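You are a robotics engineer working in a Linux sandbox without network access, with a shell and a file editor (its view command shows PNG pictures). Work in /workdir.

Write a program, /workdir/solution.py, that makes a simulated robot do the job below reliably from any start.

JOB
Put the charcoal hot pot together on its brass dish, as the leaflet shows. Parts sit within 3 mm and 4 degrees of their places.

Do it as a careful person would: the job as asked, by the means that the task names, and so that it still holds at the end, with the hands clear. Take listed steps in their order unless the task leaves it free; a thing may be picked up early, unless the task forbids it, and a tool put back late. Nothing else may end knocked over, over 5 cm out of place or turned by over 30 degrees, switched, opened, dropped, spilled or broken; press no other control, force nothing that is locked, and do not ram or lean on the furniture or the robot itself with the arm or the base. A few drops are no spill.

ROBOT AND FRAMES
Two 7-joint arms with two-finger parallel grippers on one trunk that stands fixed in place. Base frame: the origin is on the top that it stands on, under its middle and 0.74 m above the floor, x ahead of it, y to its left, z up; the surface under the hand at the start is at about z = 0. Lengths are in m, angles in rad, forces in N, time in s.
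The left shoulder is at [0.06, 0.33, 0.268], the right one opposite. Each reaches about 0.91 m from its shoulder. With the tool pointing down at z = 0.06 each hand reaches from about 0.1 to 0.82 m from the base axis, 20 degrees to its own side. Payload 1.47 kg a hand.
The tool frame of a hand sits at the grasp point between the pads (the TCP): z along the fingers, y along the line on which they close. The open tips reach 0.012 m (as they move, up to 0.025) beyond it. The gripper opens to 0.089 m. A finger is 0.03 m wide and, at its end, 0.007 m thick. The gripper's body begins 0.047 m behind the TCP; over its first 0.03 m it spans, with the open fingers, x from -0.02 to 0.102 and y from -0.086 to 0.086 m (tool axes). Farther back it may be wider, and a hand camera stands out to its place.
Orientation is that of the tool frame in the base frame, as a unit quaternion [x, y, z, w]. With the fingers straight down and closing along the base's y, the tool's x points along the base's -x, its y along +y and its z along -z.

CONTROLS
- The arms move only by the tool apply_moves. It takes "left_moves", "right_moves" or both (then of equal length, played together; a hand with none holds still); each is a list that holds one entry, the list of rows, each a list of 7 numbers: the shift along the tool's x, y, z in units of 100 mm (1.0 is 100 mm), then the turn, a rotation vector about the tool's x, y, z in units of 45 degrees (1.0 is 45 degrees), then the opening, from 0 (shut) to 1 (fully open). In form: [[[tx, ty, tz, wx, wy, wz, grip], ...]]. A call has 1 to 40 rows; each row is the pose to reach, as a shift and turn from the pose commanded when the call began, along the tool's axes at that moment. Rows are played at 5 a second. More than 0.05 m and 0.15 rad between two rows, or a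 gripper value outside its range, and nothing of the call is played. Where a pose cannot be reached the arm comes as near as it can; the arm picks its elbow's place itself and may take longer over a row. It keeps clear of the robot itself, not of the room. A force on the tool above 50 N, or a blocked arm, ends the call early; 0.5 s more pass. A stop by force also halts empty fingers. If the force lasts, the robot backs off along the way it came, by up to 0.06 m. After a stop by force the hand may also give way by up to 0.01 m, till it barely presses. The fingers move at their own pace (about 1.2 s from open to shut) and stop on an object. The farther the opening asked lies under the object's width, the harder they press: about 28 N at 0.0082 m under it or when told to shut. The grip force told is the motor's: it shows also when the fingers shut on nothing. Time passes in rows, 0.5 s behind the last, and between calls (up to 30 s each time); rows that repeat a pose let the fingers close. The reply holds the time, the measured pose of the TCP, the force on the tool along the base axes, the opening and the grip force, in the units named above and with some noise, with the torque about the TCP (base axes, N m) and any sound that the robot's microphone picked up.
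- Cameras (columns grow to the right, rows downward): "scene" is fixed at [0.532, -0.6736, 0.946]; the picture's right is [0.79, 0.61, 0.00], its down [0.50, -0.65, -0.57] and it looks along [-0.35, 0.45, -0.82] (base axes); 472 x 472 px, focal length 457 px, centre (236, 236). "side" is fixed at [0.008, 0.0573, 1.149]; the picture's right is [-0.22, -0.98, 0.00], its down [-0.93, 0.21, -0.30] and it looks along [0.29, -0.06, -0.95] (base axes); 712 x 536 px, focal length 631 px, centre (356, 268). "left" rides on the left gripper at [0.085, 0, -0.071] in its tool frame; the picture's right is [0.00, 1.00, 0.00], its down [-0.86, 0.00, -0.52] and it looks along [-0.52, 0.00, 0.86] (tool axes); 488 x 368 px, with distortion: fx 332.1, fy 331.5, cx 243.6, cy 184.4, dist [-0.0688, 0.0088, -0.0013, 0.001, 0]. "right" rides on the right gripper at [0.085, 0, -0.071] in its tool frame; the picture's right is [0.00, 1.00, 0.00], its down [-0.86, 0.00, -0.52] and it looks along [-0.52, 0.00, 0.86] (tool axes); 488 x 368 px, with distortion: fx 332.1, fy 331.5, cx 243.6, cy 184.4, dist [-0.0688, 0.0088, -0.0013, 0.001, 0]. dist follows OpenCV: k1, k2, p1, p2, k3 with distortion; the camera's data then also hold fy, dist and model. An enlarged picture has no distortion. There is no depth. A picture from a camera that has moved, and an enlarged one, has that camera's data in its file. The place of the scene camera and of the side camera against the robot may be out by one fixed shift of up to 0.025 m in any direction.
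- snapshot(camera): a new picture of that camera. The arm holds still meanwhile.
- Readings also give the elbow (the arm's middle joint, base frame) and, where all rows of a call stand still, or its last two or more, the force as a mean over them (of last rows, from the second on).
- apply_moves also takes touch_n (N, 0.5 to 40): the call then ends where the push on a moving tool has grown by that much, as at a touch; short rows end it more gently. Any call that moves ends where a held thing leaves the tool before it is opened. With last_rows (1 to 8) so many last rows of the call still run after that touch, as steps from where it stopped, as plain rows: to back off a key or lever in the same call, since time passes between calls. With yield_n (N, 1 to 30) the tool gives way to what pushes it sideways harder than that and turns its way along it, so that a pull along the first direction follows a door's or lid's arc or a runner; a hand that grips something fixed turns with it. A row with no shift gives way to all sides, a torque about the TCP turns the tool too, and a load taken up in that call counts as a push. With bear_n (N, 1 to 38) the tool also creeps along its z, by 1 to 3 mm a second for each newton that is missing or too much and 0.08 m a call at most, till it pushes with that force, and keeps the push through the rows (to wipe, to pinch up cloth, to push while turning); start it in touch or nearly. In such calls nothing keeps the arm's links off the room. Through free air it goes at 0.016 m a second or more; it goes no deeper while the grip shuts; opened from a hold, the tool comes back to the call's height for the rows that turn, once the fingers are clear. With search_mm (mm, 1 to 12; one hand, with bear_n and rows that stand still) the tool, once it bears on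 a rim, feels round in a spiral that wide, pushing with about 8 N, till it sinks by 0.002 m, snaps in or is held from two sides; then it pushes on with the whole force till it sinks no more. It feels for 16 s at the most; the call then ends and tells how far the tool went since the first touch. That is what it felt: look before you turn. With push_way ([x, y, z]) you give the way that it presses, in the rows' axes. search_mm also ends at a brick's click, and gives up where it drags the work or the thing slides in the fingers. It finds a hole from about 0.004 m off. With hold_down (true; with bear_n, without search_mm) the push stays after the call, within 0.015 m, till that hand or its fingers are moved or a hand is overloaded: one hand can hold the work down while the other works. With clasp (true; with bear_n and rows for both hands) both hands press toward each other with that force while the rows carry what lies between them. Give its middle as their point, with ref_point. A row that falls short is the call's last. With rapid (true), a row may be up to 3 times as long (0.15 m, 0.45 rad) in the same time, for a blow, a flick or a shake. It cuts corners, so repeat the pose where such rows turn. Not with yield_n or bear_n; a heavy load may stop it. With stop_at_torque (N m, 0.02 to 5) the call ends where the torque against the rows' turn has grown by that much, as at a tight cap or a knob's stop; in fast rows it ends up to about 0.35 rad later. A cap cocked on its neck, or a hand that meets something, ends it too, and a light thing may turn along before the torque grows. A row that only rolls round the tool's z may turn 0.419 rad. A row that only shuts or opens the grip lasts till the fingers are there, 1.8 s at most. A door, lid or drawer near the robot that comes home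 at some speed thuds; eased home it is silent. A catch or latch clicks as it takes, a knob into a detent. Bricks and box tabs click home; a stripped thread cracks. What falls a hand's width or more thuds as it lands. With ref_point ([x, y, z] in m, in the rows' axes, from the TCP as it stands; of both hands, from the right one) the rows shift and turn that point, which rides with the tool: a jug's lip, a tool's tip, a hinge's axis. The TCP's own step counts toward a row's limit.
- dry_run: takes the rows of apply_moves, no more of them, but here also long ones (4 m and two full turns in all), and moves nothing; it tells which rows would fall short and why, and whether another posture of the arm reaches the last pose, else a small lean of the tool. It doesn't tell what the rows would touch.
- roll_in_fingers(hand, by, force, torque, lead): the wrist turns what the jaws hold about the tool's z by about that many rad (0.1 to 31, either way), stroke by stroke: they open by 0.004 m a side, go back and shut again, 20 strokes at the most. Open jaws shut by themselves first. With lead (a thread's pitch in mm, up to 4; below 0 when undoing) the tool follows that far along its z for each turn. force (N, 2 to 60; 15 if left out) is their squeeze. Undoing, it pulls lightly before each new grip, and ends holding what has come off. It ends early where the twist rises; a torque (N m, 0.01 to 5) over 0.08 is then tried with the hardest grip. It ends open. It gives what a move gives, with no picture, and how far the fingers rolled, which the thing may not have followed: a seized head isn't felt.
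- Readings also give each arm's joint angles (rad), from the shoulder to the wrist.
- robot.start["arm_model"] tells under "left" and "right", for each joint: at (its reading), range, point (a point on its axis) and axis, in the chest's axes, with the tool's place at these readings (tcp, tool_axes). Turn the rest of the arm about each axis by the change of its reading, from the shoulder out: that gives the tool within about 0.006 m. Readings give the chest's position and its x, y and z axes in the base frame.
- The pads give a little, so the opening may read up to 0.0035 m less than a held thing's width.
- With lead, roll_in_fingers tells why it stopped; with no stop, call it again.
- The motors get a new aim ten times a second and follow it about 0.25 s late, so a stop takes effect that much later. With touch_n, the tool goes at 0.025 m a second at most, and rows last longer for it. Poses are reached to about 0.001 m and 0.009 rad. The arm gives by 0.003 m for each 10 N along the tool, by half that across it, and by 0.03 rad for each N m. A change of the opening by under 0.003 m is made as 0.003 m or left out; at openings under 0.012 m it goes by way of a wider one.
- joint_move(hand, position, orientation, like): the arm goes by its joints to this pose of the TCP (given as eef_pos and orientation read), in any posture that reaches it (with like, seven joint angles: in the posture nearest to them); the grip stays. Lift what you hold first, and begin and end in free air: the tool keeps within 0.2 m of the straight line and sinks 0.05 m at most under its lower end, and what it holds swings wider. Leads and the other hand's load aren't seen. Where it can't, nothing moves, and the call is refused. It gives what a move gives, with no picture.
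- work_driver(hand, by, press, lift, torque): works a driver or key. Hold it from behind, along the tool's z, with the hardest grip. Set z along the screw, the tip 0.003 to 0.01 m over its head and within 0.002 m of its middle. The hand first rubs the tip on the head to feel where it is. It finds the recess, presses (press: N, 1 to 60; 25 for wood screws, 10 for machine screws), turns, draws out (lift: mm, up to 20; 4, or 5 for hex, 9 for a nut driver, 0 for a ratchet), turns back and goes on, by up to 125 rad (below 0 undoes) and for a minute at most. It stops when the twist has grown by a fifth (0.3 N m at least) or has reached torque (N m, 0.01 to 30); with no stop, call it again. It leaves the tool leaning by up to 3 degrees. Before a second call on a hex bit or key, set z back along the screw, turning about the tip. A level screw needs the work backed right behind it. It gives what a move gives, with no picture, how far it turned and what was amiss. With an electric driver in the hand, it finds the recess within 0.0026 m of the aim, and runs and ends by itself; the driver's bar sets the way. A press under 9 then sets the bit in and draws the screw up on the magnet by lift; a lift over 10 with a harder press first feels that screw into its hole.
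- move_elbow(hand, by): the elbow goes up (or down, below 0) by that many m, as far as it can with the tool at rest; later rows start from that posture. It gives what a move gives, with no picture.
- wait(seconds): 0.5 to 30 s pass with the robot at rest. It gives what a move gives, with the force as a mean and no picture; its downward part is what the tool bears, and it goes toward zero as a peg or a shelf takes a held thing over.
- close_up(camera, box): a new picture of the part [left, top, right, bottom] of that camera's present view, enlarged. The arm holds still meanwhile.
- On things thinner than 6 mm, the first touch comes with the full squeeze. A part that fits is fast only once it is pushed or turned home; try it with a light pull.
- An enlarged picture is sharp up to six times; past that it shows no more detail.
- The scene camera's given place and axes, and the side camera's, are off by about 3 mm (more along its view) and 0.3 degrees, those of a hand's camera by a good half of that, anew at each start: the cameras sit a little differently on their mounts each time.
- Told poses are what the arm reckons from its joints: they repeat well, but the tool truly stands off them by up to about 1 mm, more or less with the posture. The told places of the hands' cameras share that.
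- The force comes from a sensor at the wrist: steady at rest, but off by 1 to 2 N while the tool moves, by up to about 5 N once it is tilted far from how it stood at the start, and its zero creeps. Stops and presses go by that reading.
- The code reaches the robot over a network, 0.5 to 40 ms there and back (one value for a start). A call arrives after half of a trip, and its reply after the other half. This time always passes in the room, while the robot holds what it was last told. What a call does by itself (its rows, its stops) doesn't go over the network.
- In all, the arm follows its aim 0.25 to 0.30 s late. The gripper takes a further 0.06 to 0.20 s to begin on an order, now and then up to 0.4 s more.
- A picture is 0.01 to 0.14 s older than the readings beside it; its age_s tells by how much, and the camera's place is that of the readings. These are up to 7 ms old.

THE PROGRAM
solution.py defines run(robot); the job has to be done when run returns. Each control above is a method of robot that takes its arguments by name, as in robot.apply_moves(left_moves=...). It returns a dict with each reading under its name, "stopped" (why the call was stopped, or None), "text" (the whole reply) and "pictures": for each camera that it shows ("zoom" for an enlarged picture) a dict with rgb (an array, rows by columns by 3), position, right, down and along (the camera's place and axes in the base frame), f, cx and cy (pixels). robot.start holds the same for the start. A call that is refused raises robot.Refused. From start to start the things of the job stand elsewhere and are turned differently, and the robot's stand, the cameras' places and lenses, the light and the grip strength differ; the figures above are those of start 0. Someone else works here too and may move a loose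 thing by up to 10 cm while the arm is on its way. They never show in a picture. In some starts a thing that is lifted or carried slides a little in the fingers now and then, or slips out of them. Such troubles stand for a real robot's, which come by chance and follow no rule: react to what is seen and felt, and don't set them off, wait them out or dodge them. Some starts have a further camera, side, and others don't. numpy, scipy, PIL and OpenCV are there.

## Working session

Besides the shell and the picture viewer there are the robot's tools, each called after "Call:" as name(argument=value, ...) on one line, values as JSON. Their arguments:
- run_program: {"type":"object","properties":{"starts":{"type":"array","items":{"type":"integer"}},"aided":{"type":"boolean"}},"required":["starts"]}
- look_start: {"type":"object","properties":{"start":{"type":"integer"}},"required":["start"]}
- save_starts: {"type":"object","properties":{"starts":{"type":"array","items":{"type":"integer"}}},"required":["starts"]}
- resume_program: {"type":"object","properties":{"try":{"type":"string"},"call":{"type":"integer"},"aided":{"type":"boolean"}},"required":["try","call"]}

Start 0 reads:
time: 0.0
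left_eef_pos: [0.4512, 0.2323, 0.257]
left_orientation: [0.001, 1.0, 0.001, 0.0]
left_ft_force: [0.0, 0.0, 0.0]
left_wrist_torque: [0.0, 0.0, 0.0]
left_opening: 0.0889
left_grasp_force: 0.0
left_joint angles: [1.384, -0.473, -0.977, 2.19, -0.408, 1.257, -2.552]
left_elbow: [0.0831, 0.443, 0.542]
right_eef_pos: [0.3612, -0.1518, 0.3158]
right_orientation: [0.0, 1.0, 0.0, 0.0]
right_ft_force: [0.0, 0.0, 0.0]
right_wrist_torque: [0.0, 0.0, 0.0]
right_opening: 0.0889
right_grasp_force: 0.0
right_joint angles: [1.08, -0.494, -0.429, 2.208, -0.202, 1.393, -2.409]
right_elbow: [0.0341, -0.4263, 0.5488]
chest position: [0.0002, 0.0, 0.268]
chest axes: [[1.0, 0.0004, 0.0], [-0.0004, 1.0, 0.0], [0.0, 0.0, 1.0]]
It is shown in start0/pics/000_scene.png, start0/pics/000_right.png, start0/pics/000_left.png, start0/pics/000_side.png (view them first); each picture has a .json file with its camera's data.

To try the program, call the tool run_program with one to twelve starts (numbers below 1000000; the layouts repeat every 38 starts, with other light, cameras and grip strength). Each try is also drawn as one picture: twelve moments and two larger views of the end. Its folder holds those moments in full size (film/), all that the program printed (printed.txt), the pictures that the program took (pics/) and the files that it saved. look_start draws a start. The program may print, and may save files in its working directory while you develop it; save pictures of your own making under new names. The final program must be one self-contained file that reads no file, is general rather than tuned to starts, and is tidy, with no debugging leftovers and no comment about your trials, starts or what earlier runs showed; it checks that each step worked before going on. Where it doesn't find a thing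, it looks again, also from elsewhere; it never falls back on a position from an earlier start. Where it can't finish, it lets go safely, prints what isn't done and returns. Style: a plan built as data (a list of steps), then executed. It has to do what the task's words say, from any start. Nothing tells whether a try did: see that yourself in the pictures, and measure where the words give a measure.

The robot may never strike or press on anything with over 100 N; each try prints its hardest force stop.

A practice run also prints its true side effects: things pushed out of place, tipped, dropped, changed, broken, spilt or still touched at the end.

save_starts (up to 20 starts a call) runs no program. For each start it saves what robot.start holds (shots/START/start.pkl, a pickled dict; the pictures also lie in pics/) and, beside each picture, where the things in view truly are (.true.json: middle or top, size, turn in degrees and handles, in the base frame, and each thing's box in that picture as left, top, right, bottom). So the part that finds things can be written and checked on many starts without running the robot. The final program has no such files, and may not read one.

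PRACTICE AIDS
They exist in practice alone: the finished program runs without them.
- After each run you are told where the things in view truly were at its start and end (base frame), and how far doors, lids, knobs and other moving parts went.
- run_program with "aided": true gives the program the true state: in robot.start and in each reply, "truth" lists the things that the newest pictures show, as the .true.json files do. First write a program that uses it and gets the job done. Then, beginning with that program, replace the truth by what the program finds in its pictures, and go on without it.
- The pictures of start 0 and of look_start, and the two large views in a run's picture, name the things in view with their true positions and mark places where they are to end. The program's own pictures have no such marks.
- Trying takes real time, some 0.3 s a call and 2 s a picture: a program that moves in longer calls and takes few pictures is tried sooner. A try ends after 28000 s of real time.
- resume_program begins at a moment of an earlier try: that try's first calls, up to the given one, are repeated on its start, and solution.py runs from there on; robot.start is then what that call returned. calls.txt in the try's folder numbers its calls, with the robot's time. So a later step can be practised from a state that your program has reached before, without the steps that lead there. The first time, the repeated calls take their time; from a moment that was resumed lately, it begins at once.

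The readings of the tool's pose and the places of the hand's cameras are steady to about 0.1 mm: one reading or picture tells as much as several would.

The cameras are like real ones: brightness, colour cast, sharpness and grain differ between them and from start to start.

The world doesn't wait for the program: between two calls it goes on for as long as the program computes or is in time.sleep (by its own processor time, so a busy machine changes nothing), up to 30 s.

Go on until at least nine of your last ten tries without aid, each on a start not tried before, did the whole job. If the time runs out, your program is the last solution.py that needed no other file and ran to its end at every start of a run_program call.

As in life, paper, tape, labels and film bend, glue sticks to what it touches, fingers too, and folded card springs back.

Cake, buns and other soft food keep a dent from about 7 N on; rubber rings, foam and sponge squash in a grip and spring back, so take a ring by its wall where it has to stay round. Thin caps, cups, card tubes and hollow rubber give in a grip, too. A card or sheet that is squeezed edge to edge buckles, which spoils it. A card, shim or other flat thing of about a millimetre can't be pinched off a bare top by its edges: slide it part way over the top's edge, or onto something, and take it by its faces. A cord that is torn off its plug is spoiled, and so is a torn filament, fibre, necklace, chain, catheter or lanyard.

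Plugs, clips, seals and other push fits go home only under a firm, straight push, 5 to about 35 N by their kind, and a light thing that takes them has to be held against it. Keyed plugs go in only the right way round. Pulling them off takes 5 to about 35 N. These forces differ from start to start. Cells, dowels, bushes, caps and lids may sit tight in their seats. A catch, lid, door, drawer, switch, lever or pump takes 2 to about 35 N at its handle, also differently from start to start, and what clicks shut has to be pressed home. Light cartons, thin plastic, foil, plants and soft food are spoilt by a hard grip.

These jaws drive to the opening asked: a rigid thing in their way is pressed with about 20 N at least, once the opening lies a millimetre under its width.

```bash
cd /workdir; ls -laR . | head -50; cat start0/pics/*.json
```

```text
.:
total 16
drwxr-xr-x  4 agent agent 4096 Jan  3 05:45 .
drwxr-xr-x 22 root  root  4096 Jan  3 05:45 ..
drwxr-xr-x  2 agent agent 4096 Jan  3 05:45 pics
drwxr-xr-x  3 agent agent 4096 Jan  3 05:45 start0

./pics:
total 8
drwxr-xr-x 2 agent agent 4096 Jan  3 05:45 .
drwxr-xr-x 4 agent agent 4096 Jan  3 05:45 ..

./start0:
total 12
drwxr-xr-x 3 agent agent 4096 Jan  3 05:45 .
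drwxr-xr-x 4 agent agent 4096 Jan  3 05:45 ..
drwxr-xr-x 2 agent agent 4096 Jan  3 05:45 pics

./start0/pics:
total 1412
drwxr-xr-x 2 agent agent   4096 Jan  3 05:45 .
drwxr-xr-x 3 agent agent   4096 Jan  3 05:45 ..
-rw-r--r-- 1 agent agent    274 Jan  1  1970 000_left.json
-rw-r--r-- 1 agent agent 221828 Jan  1  1970 000_left.png
-rw-r--r-- 1 agent agent    274 Jan  1  1970 000_right.json
-rw-r--r-- 1 agent agent 217640 Jan  1  1970 000_right.png
-rw-r--r-- 1 agent agent    195 Jan  1  1970 000_scene.json
-rw-r--r-- 1 agent agent 358977 Jan  1  1970 000_scene.png
-rw-r--r-- 1 agent agent    196 Jan  1  1970 000_side.json
-rw-r--r-- 1 agent agent 612825 Jan  1  1970 000_side.png
{"position": [0.3667, 0.2322, 0.3271], "right": [0.0023, 1.0, 0.0009], "down": [0.8556, -0.0025, 0.5176], "along": [0.5176, -0.0003, -0.8556], "f": 332.1, "cx": 243.6, "cy": 184.4, "fy": 331.5, "dist": [-0.0688, 0.0088, -0.0013, 0.001, 0], "model": "radial", "age_s": 0.041}{"position": [0.2755, -0.1516, 0.3862], "right": [-0.0003, 1.0, 0.0001], "down": [0.8557, 0.0002, 0.5175], "along": [0.5175, 0.0002, -0.8557], "f": 332.1, "cx": 243.6, "cy": 184.4, "fy": 331.5, "dist": [-0.0688, 0.0088, -0.0013, 0.001, 0], "model": "radial", "age_s": 0.031}{"position": [0.532, -0.6736, 0.946], "right": [0.7917, 0.6109, 0.0], "down": [0.5036, -0.6527, -0.566], "along": [-0.3458, 0.4481, -0.8244], "f": 456.8, "cx": 236.0, "cy": 236.0, "age_s": 0.042}{"position": [0.008, 0.0573, 1.149], "right": [-0.2169, -0.9762, 0.0], "down": [-0.9317, 0.207, -0.2984], "along": [0.2913, -0.0647, -0.9544], "f": 630.6, "cx": 356.0, "cy": 268.0, "age_s": 0.025}
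```

View /workdir/start0/pics/000_scene.png

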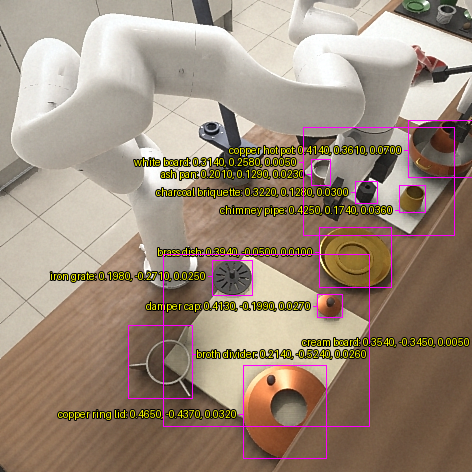

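View /workdir/start0/pics/000_side.png

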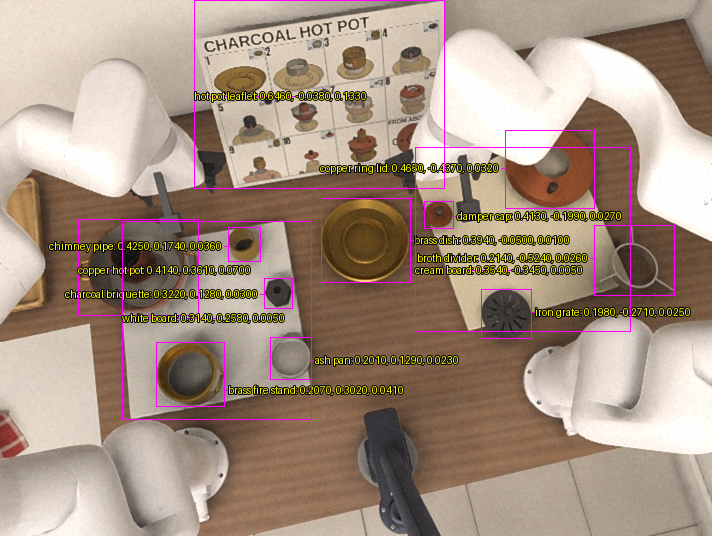

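View /workdir/start0/pics/000_left.png

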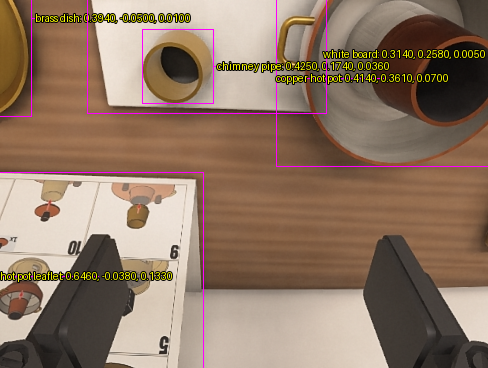

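View /workdir/start0/pics/000_right.png

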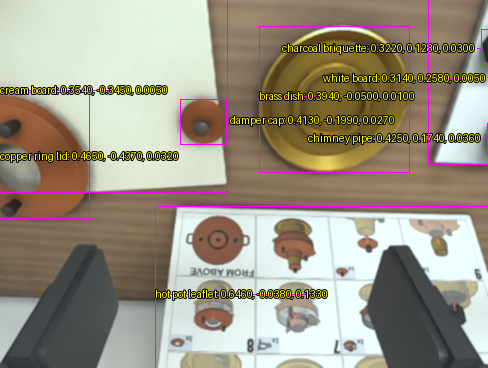

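Call:
save_starts(starts=[0,1,2,3,4,5,6,7,8,9,10,11,12,13,14,15,16,17,18,19])

```text
shots/0: start.pkl, pics/000_scene.true.json, pics/000_right.true.json, pics/000_left.true.json, pics/000_side.true.json
shots/1: start.pkl, pics/000_scene.true.json, pics/000_right.true.json, pics/000_left.true.json, pics/000_side.true.json
shots/2: start.pkl, pics/000_scene.true.json, pics/000_right.true.json, pics/000_left.true.json, pics/000_side.true.json
shots/3: start.pkl, pics/000_scene.true.json, pics/000_right.true.json, pics/000_left.true.json, pics/000_side.true.json
shots/4: start.pkl, pics/000_scene.true.json, pics/000_right.true.json, pics/000_left.true.json, pics/000_side.true.json
shots/5: start.pkl, pics/000_scene.true.json, pics/000_right.true.json, pics/000_left.true.json, pics/000_side.true.json
shots/6: start.pkl, pics/000_scene.true.json, pics/000_right.true.json, pics/000_left.true.json, pics/000_side.true.json
shots/7: start.pkl, pics/000_scene.true.json, pics/000_right.true.json, pics/000_left.true.json, pics/000_side.true.json
shots/8: start.pkl, pics/000_scene.true.json, pics/000_right.true.json, pics/000_left.true.json, pics/000_side.true.json
shots/9: start.pkl, pics/000_scene.true.json, pics/000_right.true.json, pics/000_left.true.json, pics/000_side.true.json
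shots/10: start.pkl, pics/000_scene.true.json, pics/000_right.true.json, pics/000_left.true.json, pics/000_side.true.json
shots/11: start.pkl, pics/000_scene.true.json, pics/000_right.true.json, pics/000_left.true.json, pics/000_side.true.json
shots/12: start.pkl, pics/000_scene.true.json, pics/000_right.true.json, pics/000_left.true.json, pics/000_side.true.json
shots/13: start.pkl, pics/000_scene.true.json, pics/000_right.true.json, pics/000_left.true.json, pics/000_side.true.json
shots/14: start.pkl, pics/000_scene.true.json, pics/000_right.true.json, pics/000_left.true.json, pics/000_side.true.json
shots/15: start.pkl, pics/000_scene.true.json, pics/000_right.true.json, pics/000_left.true.json, pics/000_side.true.json
shots/16: start.pkl, pics/000_scene.true.json, pics/000_right.true.json, pics/000_left.true.json, pics/000_side.true.json
shots/17: start.pkl, pics/000_scene.true.json, pics/000_right.true.json, pics/000_left.true.json, pics/000_side.true.json
shots/18: start.pkl, pics/000_scene.true.json, pics/000_right.true.json, pics/000_left.true.json, pics/000_side.true.json
shots/19: start.pkl, pics/000_scene.true.json, pics/000_right.true.json, pics/000_left.true.json, pics/000_side.true.json
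```

Call:
save_starts(starts=[20,21,22,23,24,25])

```text
shots/20: start.pkl, pics/000_scene.true.json, pics/000_right.true.json, pics/000_left.true.json, pics/000_side.true.json
shots/21: start.pkl, pics/000_scene.true.json, pics/000_right.true.json, pics/000_left.true.json, pics/000_side.true.json
shots/22: start.pkl, pics/000_scene.true.json, pics/000_right.true.json, pics/000_left.true.json, pics/000_side.true.json
shots/23: start.pkl, pics/000_scene.true.json, pics/000_right.true.json, pics/000_left.true.json, pics/000_side.true.json
shots/24: start.pkl, pics/000_scene.true.json, pics/000_right.true.json, pics/000_left.true.json, pics/000_side.true.json
shots/25: start.pkl, pics/000_scene.true.json, pics/000_right.true.json, pics/000_left.true.json, pics/000_side.true.json
```

```bash
cd /workdir; cat > solution.py <<'EOF'
def run(robot):
    print({k:v for k,v in robot.start.items() if k!='pictures'})
    print([m for m in dir(robot) if not m.startswith('_')])
    for b in ([190,0,450,195],[195,40,325,137],[310,10,440,107],[205,95,335,192],[315,75,445,172]):
        r=robot.close_up(camera='side',box=b)
    print({k:v for k,v in r.items() if k!='pictures'})
    print({k:v for k,v in r['pictures']['zoom'].items() if k!='rgb'})
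EOF
nproc; free -g; python3 -V; pip list 2>/dev/null
```

```text
2
               total        used        free      shared  buff/cache   available
Mem:               3           0           3           0           0           3
Swap:              0           0           0
Python 3.13.15
```

Call:
run_program(starts=[0], aided=true)

```text
start 0: the program ran to its end; ended at 0 s after 5 calls; force stops 0; side effects: none; picture: runs/003_start0/film.png
truly, at the start (base frame, m): brass dish middle [0.394, -0.05, 0.01], turned 5.0 degrees; ash pan middle [0.201, 0.129, 0.023], turned 163.0 degrees; brass fire stand middle [0.207, 0.302, 0.041], turned -27.0 degrees; iron grate middle [0.198, -0.271, 0.025], turned 29.0 degrees; charcoal briquette middle [0.322, 0.128, 0.03], turned -117.0 degrees; copper hot pot middle [0.414, 0.361, 0.07], turned -98.0 degrees; broth divider middle [0.214, -0.524, 0.026], turned 133.0 degrees; copper ring lid middle [0.465, -0.437, 0.032], turned 161.0 degrees; chimney pipe middle [0.425, 0.174, 0.036], turned -171.0 degrees; damper cap middle [0.413, -0.199, 0.027], turned 78.0 degrees; white board middle [0.314, 0.258, 0.005], turned -92.0 degrees; cream board middle [0.354, -0.345, 0.005], turned -86.0 degrees; hot pot leaflet middle [0.646, -0.038, 0.133], turned -92.0 degrees
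truly, at the end (base frame, m): brass dish middle [0.394, -0.05, 0.01], turned 5.0 degrees; ash pan middle [0.201, 0.129, 0.023], turned 163.0 degrees; brass fire stand middle [0.207, 0.302, 0.041], turned -27.0 degrees; iron grate middle [0.198, -0.271, 0.025], turned 29.0 degrees; charcoal briquette middle [0.322, 0.128, 0.03], turned -117.0 degrees; copper hot pot middle [0.414, 0.361, 0.07], turned -98.0 degrees; broth divider middle [0.214, -0.524, 0.026], turned 133.0 degrees; copper ring lid middle [0.465, -0.437, 0.032], turned 161.0 degrees; chimney pipe middle [0.425, 0.174, 0.036], turned -171.0 degrees; damper cap middle [0.413, -0.199, 0.027], turned 78.0 degrees; white board middle [0.314, 0.258, 0.005], turned -92.0 degrees; cream board middle [0.354, -0.345, 0.005], turned -86.0 degrees; hot pot leaflet middle [0.646, -0.038, 0.133], turned -92.0 degrees
 -0.177], [-0.6689, 0.7434, 0.0003], [-0.0001, 0.0003, -1.0]], 'slides': [False, False, False, False, False, False, False], 'tcp': [0.3611, -0.1519, 0.048], 'tool_axes': [[-1.0, 0.0001, 0.0001], [0.0001, 1.0, 0.0003], [-0.0001, 0.0003, -1.0]]}}}
['Refused', 'start']
{'stopped': None, 'text': '5.48 times; it has an f, cx and cy of its own', '5.48 times; it has an f, cx and cy of its own': '', 'truth': [{'name': 'brass dish', 'centre': [0.394, -0.05, 0.01], 'size': [0.168, 0.168, 0.019], 'yaw': 5.0, 'tilt': 0, 'foot_top_z': [0.0, 0.019]}, {'name': 'ash pan', 'centre': [0.201, 0.129, 0.023], 'size': [0.071, 0.071, 0.026], 'yaw': 163.0, 'tilt': 0, 'foot_top_z': [0.01, 0.036]}, {'name': 'brass fire stand', 'centre': [0.207, 0.302, 0.041], 'size': [0.101, 0.101, 0.062], 'yaw': -27.0, 'tilt': 0, 'foot_top_z': [0.01, 0.072]}, {'name': 'iron grate', 'centre': [0.198, -0.271, 0.025], 'size': [0.09, 0.09, 0.03],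 'yaw': 29.0, 'tilt': 0, 'foot_top_z': [0.01, 0.04]}, {'name': 'charcoal briquette', 'centre': [0.322, 0.128, 0.03], 'size': [0.041, 0.047, 0.04], 'yaw': -117.0, 'tilt': 0, 'foot_top_z': [0.01, 0.05]}, {'name': 'copper hot pot', 'centre': [0.414, 0.361, 0.07], 'size': [0.215, 0.17, 0.12], 'yaw': -98.0, 'tilt': 0, 'foot_top_z': [0.01, 0.13]}, {'name': 'broth divider', 'centre': [0.214, -0.524, 0.026], 'size': [0.14, 0.124, 0.046], 'yaw': 133.0, 'tilt': 7, 'foot_top_z': [-0.009, 0.061]}, {'name': 'copper ring lid', 'centre': [0.465, -0.437, 0.032], 'size': [0.174, 0.174, 0.043], 'yaw': 161.0, 'tilt': 0, 'foot_top_z': [0.01, 0.053]}, {'name': 'chimney pipe', 'centre': [0.425, 0.174, 0.036], 'size': [0.057, 0.057, 0.052], 'yaw': -171.0, 'tilt': 0, 'foot_top_z': [0.01, 0.062]}, {'name': 'damper cap', 'centre': [0.413, -0.199, 0.027], 'size': [0.054, 0.054, 0.033], 'yaw': 78.0, 'tilt': 0, 'foot_top_z': [0.01, 0.043]}, {'name': 'white board', 'centre': [0.314, 0.258, 0.005], 'size': [0.32, 0.32, 0.01], 'yaw': -92.0, 'tilt': 0, 'foot_top_z': [0.0, 0.01]}, {'name': 'cream board', 'centre': [0.354, -0.345, 0.005], 'size': [0.32, 0.32, 0.01], 'yaw': -86.0, 'tilt': 0, 'foot_top_z': [0.0, 0.01]}, {'name': 'hot pot leaflet', 'centre': [0.646, -0.038, 0.133], 'size': [0.42, 0.193, 0.265], 'yaw': -92.0, 'tilt': 0, 'foot_top_z': [0.0, 0.265]}]}
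{'position': array([0.008 , 0.0573, 1.149 ]), 'right': array([-0.2169, -0.9762,  0.    ]), 'down': array([-0.9317,  0.207 , -0.2984]), 'along': array([ 0.2913, -0.0647, -0.9544]), 'f': 3453.6, 'cx': 224.6, 'cy': 1059.4, 'age_s': 0.035}
```

```bash
cd /workdir; ls -R runs; cat runs/003_start0/printed.txt | head -c 9000; cat runs/003_start0/calls.txt; cat shots/0/pics/000_side.true.json; python3 -c "
import cv2,scipy,numpy,PIL;print(cv2.__version__,scipy.__version__,numpy.__version__)
import importlib
for m in ['matplotlib','torch','sklearn','numba','mujoco']:
  try: importlib.import_module(m);print(m)
  except Exception as e: print('no',m)
"; which gcc g++
```

```text
runs:
003_start0

runs/003_start0:
calls.txt
film
film.png
pics
printed.txt
solution.py

runs/003_start0/film:
00_0s.png
01_0s.png
02_0s.png
03_0s.png
04_0s.png
05_0s.png
06_0s.png
07_0s.png
08_0s.png
09_0s.png
10_0s.png
11_0s.png

runs/003_start0/pics:
000_left.json
000_left.png
000_right.json
000_right.png
000_scene.json
000_scene.png
000_side.json
000_side.png
001_zoom.json
001_zoom.png
002_zoom.json
002_zoom.png
003_zoom.json
003_zoom.png
004_zoom.json
004_zoom.png
005_zoom.json
005_zoom.png
{'stopped': None, 'text': 'time: 0.0\nleft_eef_pos: [0.4512, 0.2323, 0.257]\nleft_orientation: [0.001, 1.0, 0.001, 0.0]\nleft_ft_force: [0.0, 0.0, 0.0]\nleft_wrist_torque: [0.0, 0.0, 0.0]\nleft_opening: 0.0889\nleft_grasp_force: 0.0\nleft_joint angles: [1.384, -0.473, -0.977, 2.19, -0.408, 1.257, -2.552]\nleft_elbow: [0.0831, 0.443, 0.542]\nright_eef_pos: [0.3612, -0.1518, 0.3158]\nright_orientation: [0.0, 1.0, 0.0, 0.0]\nright_ft_force: [0.0, 0.0, 0.0]\nright_wrist_torque: [0.0, 0.0, 0.0]\nright_opening: 0.0889\nright_grasp_force: 0.0\nright_joint angles: [1.08, -0.494, -0.429, 2.208, -0.202, 1.393, -2.409]\nright_elbow: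 [0.0341, -0.4263, 0.5488]\nchest position: [0.0002, 0.0, 0.268]\nchest axes: [[1.0, 0.0004, 0.0], [-0.0004, 1.0, 0.0], [0.0, 0.0, 1.0]]', 'time': 0.0, 'left_eef_pos': [0.4512, 0.2323, 0.257], 'left_orientation': [0.001, 1.0, 0.001, 0.0], 'left_ft_force': [0.0, 0.0, 0.0], 'left_wrist_torque': [0.0, 0.0, 0.0], 'left_opening': 0.0889, 'left_grasp_force': 0.0, 'left_joint angles': [1.384, -0.473, -0.977, 2.19, -0.408, 1.257, -2.552], 'left_elbow': [0.0831, 0.443, 0.542], 'right_eef_pos': [0.3612, -0.1518, 0.3158], 'right_orientation': [0.0, 1.0, 0.0, 0.0], 'right_ft_force': [0.0, 0.0, 0.0], 'right_wrist_torque': [0.0, 0.0, 0.0], 'right_opening': 0.0889, 'right_grasp_force': 0.0, 'right_joint angles': [1.08, -0.494, -0.429, 2.208, -0.202, 1.393, -2.409], 'right_elbow': [0.0341, -0.4263, 0.5488], 'chest position': [0.0002, 0.0, 0.268], 'chest axes': [[1.0, 0.0004, 0.0], [-0.0004, 1.0, 0.0], [0.0, 0.0, 1.0]], 'truth': [{'name': 'brass dish', 'centre': [0.394, -0.05, 0.01], 'size': [0.168, 0.168, 0.019], 'yaw': 5.0, 'tilt': 0, 'foot_top_z': [0.0, 0.019]}, {'name': 'ash pan', 'centre': [0.201, 0.129, 0.023], 'size': [0.071, 0.071, 0.026], 'yaw': 163.0, 'tilt': 0, 'foot_top_z': [0.01, 0.036]}, {'name': 'brass fire stand', 'centre': [0.207, 0.302, 0.041], 'size': [0.101, 0.101, 0.062], 'yaw': -27.0, 'tilt': 0, 'foot_top_z': [0.01, 0.072]}, {'name': 'iron grate', 'centre': [0.198, -0.271, 0.025], 'size': [0.09, 0.09, 0.03], 'yaw': 29.0, 'tilt': 0, 'foot_top_z': [0.01, 0.04]}, {'name': 'charcoal briquette', 'centre': [0.322, 0.128, 0.03], 'size': [0.041, 0.047, 0.04], 'yaw': -117.0, 'tilt': 0, 'foot_top_z': [0.01, 0.05]}, {'name': 'copper hot pot', 'centre': [0.414, 0.361, 0.07], 'size': [0.215, 0.17, 0.12], 'yaw': -98.0, 'tilt': 0, 'foot_top_z': [0.01, 0.13]}, {'name': 'broth divider',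 'centre': [0.214, -0.524, 0.026], 'size': [0.14, 0.124, 0.046], 'yaw': 133.0, 'tilt': 7, 'foot_top_z': [-0.009, 0.061]}, {'name': 'copper ring lid', 'centre': [0.465, -0.437, 0.032], 'size': [0.174, 0.174, 0.043], 'yaw': 161.0, 'tilt': 0, 'foot_top_z': [0.01, 0.053]}, {'name': 'chimney pipe', 'centre': [0.425, 0.174, 0.036], 'size': [0.057, 0.057, 0.052], 'yaw': -171.0, 'tilt': 0, 'foot_top_z': [0.01, 0.062]}, {'name': 'damper cap', 'centre': [0.413, -0.199, 0.027], 'size': [0.054, 0.054, 0.033], 'yaw': 78.0, 'tilt': 0, 'foot_top_z': [0.01, 0.043]}, {'name': 'white board', 'centre': [0.314, 0.258, 0.005], 'size': [0.32, 0.32, 0.01], 'yaw': -92.0, 'tilt': 0, 'foot_top_z': [0.0, 0.01]}, {'name': 'cream board', 'centre': [0.354, -0.345, 0.005], 'size': [0.32, 0.32, 0.01], 'yaw': -86.0, 'tilt': 0, 'foot_top_z': [0.0, 0.01]}, {'name': 'hot pot leaflet', 'centre': [0.646, -0.038, 0.133], 'size': [0.42, 0.193, 0.265], 'yaw': -92.0, 'tilt': 0, 'foot_top_z': [0.0, 0.265]}], 'arm_model': {'left': {'at': [1.38335, -0.47229, -0.97808, 2.18986, -0.40893, 1.25629, -2.55097], 'range': [[-3.05433, 3.05433], [-2.02458, 2.05949], [-3.05433, 3.05433], [-0.05236, 3.15905], [-3.05433, 3.05433], [-1.65806, 3.10669], [-3.05433, 3.05433]], 'point': [[0.06, 0.33, 0.0], [0.06, 0.33, 0.0], [0.0352, 0.461, 0.261], [0.0828, 0.4434, 0.2743], [0.3883, 0.2745, 0.2358], [0.3883, 0.2745, 0.2358], [0.4513, 0.2321, 0.1388]], 'axis': [[0.0, 0.0, -1.0], [0.9825, 0.1863, 0.0], [0.0848, -0.4469, -0.8905], [0.4112, 0.8298, -0.3773], [-0.7883, 0.5315, 0.3098], [0.5593, 0.829, 0.0008], [0.0, -0.0009, 1.0]], 'slides': [False, False, False, False, False, False, False], 'tcp': [0.4513, 0.2323, -0.011], 'tool_axes': [[-1.0, 0.0028, 0.0], [0.0028, 1.0, 0.0009], [0.0, 0.0009, -1.0]]}, 'right': {'at': [1.08001, -0.49393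, -0.4297, 2.20749, -0.20176, 1.39277, -2.4089], 'range': [[-3.05433, 3.05433], [-2.02458, 2.05949], [-3.05433, 3.05433], [-0.05236, 3.15905], [-3.05433, 3.05433], [-1.65806, 3.10669], [-3.05433, 3.05433]], 'point': [[0.06, -0.33, 0.0], [0.06, -0.33, 0.0], [-0.0055, -0.4525, 0.258], [0.0336, -0.4258, 0.2806], [0.3046, -0.2029, 0.2948], [0.3046, -0.2029, 0.2948], [0.3611, -0.152, 0.1978]], 'axis': [[0.0, 0.0, 1.0], [-0.882, 0.4713, 0.0], [-0.2234, -0.4182, 0.8805], [-0.6289, 0.752, 0.1975], [0.7316, 0.6583, -0.177], [-0.6689, 0.7434, 0.0003], [-0.0001, 0.0003, -1.0]], 'slides': [False, False, False, False, False, False, False], 'tcp': [0.3611, -0.1519, 0.048], 'tool_axes': [[-1.0, 0.0001, 0.0001], [0.0001, 1.0, 0.0003], [-0.0001, 0.0003, -1.0]]}}}
['Refused', 'start']
{'stopped': None, 'text': '5.48 times; it has an f, cx and cy of its own', '5.48 times; it has an f, cx and cy of its own': '', 'truth': [{'name': 'brass dish', 'centre': [0.394, -0.05, 0.01], 'size': [0.168, 0.168, 0.019], 'yaw': 5.0, 'tilt': 0, 'foot_top_z': [0.0, 0.019]}, {'name': 'ash pan', 'centre': [0.201, 0.129, 0.023], 'size': [0.071, 0.071, 0.026], 'yaw': 163.0, 'tilt': 0, 'foot_top_z': [0.01, 0.036]}, {'name': 'brass fire stand', 'centre': [0.207, 0.302, 0.041], 'size': [0.101, 0.101, 0.062], 'yaw': -27.0, 'tilt': 0, 'foot_top_z': [0.01, 0.072]}, {'name': 'iron grate', 'centre': [0.198, -0.271, 0.025], 'size': [0.09, 0.09, 0.03], 'yaw': 29.0, 'tilt': 0, 'foot_top_z': [0.01, 0.04]}, {'name': 'charcoal briquette', 'centre': [0.322, 0.128, 0.03], 'size': [0.041, 0.047, 0.04], 'yaw': -117.0, 'tilt': 0, 'foot_top_z': [0.01, 0.05]}, {'name': 'copper hot pot', 'centre': [0.414, 0.361, 0.07], 'size': [0.215, 0.17, 0.12], 'yaw': -98.0, 'tilt': 0, 'foot_top_z': [0.01, 0.13]}, {'name': 'broth divider', 'centre':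 [0.214, -0.524, 0.026], 'size': [0.14, 0.124, 0.046], 'yaw': 133.0, 'tilt': 7, 'foot_top_z': [-0.009, 0.061]}, {'name': 'copper ring lid', 'centre': [0.465, -0.437, 0.032], 'size': [0.174, 0.174, 0.043], 'yaw': 161.0, 'tilt': 0, 'foot_top_z': [0.01, 0.053]}, {'name': 'chimney pipe', 'centre': [0.425, 0.174, 0.036], 'size': [0.057, 0.057, 0.052], 'yaw': -171.0, 'tilt': 0, 'foot_top_z': [0.01, 0.062]}, {'name': 'damper cap', 'centre': [0.413, -0.199, 0.027], 'size': [0.054, 0.054, 0.033], 'yaw': 78.0, 'tilt': 0, 'foot_top_z': [0.01, 0.043]}, {'name': 'white board', 'centre': [0.314, 0.258, 0.005], 'size': [0.32, 0.32, 0.01], 'yaw': -92.0, 'tilt': 0, 'foot_top_z': [0.0, 0.01]}, {'name': 'cream board', 'centre': [0.354, -0.345, 0.005], 'size': [0.32, 0.32, 0.01], 'yaw': -86.0, 'tilt': 0, 'foot_top_z': [0.0, 0.01]}, {'name': 'hot pot leaflet', 'centre': [0.646, -0.038, 0.133], 'size': [0.42, 0.193, 0.265], 'yaw': -92.0, 'tilt': 0, 'foot_top_z': [0.0, 0.265]}]}
{'position': array([0.008 , 0.0573, 1.149 ]), 'right': array([-0.2169, -0.9762,  0.    ]), 'down': array([-0.9317,  0.207 , -0.2984]), 'along': array([ 0.2913, -0.0647, -0.9544]), 'f': 3453.6, 'cx': 224.6, 'cy': 1059.4, 'age_s': 0.035}
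1 0.0 s close_up
2 0.1 s close_up
3 0.1 s close_up
4 0.1 s close_up
5 0.1 s close_up
{"time_s": 0.0, "things": [{"name": "brass dish", "centre": [0.394, -0.05, 0.01], "size": [0.168, 0.168, 0.019], "yaw": 5.0, "tilt": 0, "foot_top_z": [0.0, 0.019], "box": [321, 198, 410, 282]}, {"name": "ash pan", "centre": [0.201, 0.129, 0.023], "size": [0.071, 0.071, 0.026], "yaw": 163.0, "tilt": 0, "foot_top_z": [0.01, 0.036], "box": [270, 337, 311, 379]}, {"name": "brass fire stand", "centre": [0.207, 0.302, 0.041], "size": [0.101, 0.101, 0.062], "yaw": -27.0, "tilt": 0, "foot_top_z": [0.01, 0.072], "box": [156, 342, 224, 406]}, {"name": "iron grate", "centre": [0.198, -0.271, 0.025], "size": [0.09, 0.09, 0.03], "yaw": 29.0, "tilt": 0, "foot_top_z": [0.01, 0.04], "box": [481, 289, 531, 338]}, {"name": "charcoal briquette", "centre": [0.322, 0.128, 0.03], "size": [0.041, 0.047, 0.04], "yaw": -117.0, "tilt": 0, "foot_top_z": [0.01, 0.05], "box": [264, 278, 292, 308]}, {"name": "copper hot pot", "centre": [0.414, 0.361, 0.07], "size": [0.215, 0.17, 0.12], "yaw": -98.0, "tilt": 0, "foot_top_z": [0.01, 0.13], "box": [78, 219, 198, 315]}, {"name": "broth divider", "centre": [0.214, -0.524, 0.026], "size": [0.14, 0.124, 0.046], "yaw": 133.0, "tilt": 7, "foot_top_z": [-0.009, 0.061], "box": [594, 225, 674, 295]}, {"name": "copper ring lid", "centre": [0.465, -0.437, 0.032], "size": [0.174, 0.174, 0.043], "yaw": 161.0, "tilt": 0, "foot_top_z": [0.01, 0.053], "box": [505, 130, 594, 208]}, {"name": "chimney pipe", "centre": [0.425, 0.174, 0.036], "size": [0.057, 0.057, 0.052], "yaw": -171.0, "tilt": 0, "foot_top_z": [0.01, 0.062], "box": [228, 227, 260, 261]}, {"name": "damper cap", "centre": [0.413, -0.199, 0.027], "size": [0.054, 0.054, 0.033], "yaw": 78.0, "tilt": 0, "foot_top_z": [0.01, 0.043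], "box": [424, 201, 453, 228]}, {"name": "white board", "centre": [0.314, 0.258, 0.005], "size": [0.32, 0.32, 0.01], "yaw": -92.0, "tilt": 0, "foot_top_z": [0.0, 0.01], "box": [122, 221, 311, 419]}, {"name": "cream board", "centre": [0.354, -0.345, 0.005], "size": [0.32, 0.32, 0.01], "yaw": -86.0, "tilt": 0, "foot_top_z": [0.0, 0.01], "box": [415, 147, 630, 331]}, {"name": "hot pot leaflet", "centre": [0.646, -0.038, 0.133], "size": [0.42, 0.193, 0.265], "yaw": -92.0, "tilt": 0, "foot_top_z": [0.0, 0.265], "box": [194, 0, 444, 188]}]}4.12.0 1.16.1 2.3.5
no matplotlib
no torch
no sklearn
no numba
mujocowhich: no gcc in (/usr/local/sbin:/usr/local/bin:/usr/sbin:/usr/bin:/sbin:/bin)
which: no g++ in (/usr/local/sbin:/usr/local/bin:/usr/sbin:/usr/bin:/sbin:/bin)
```

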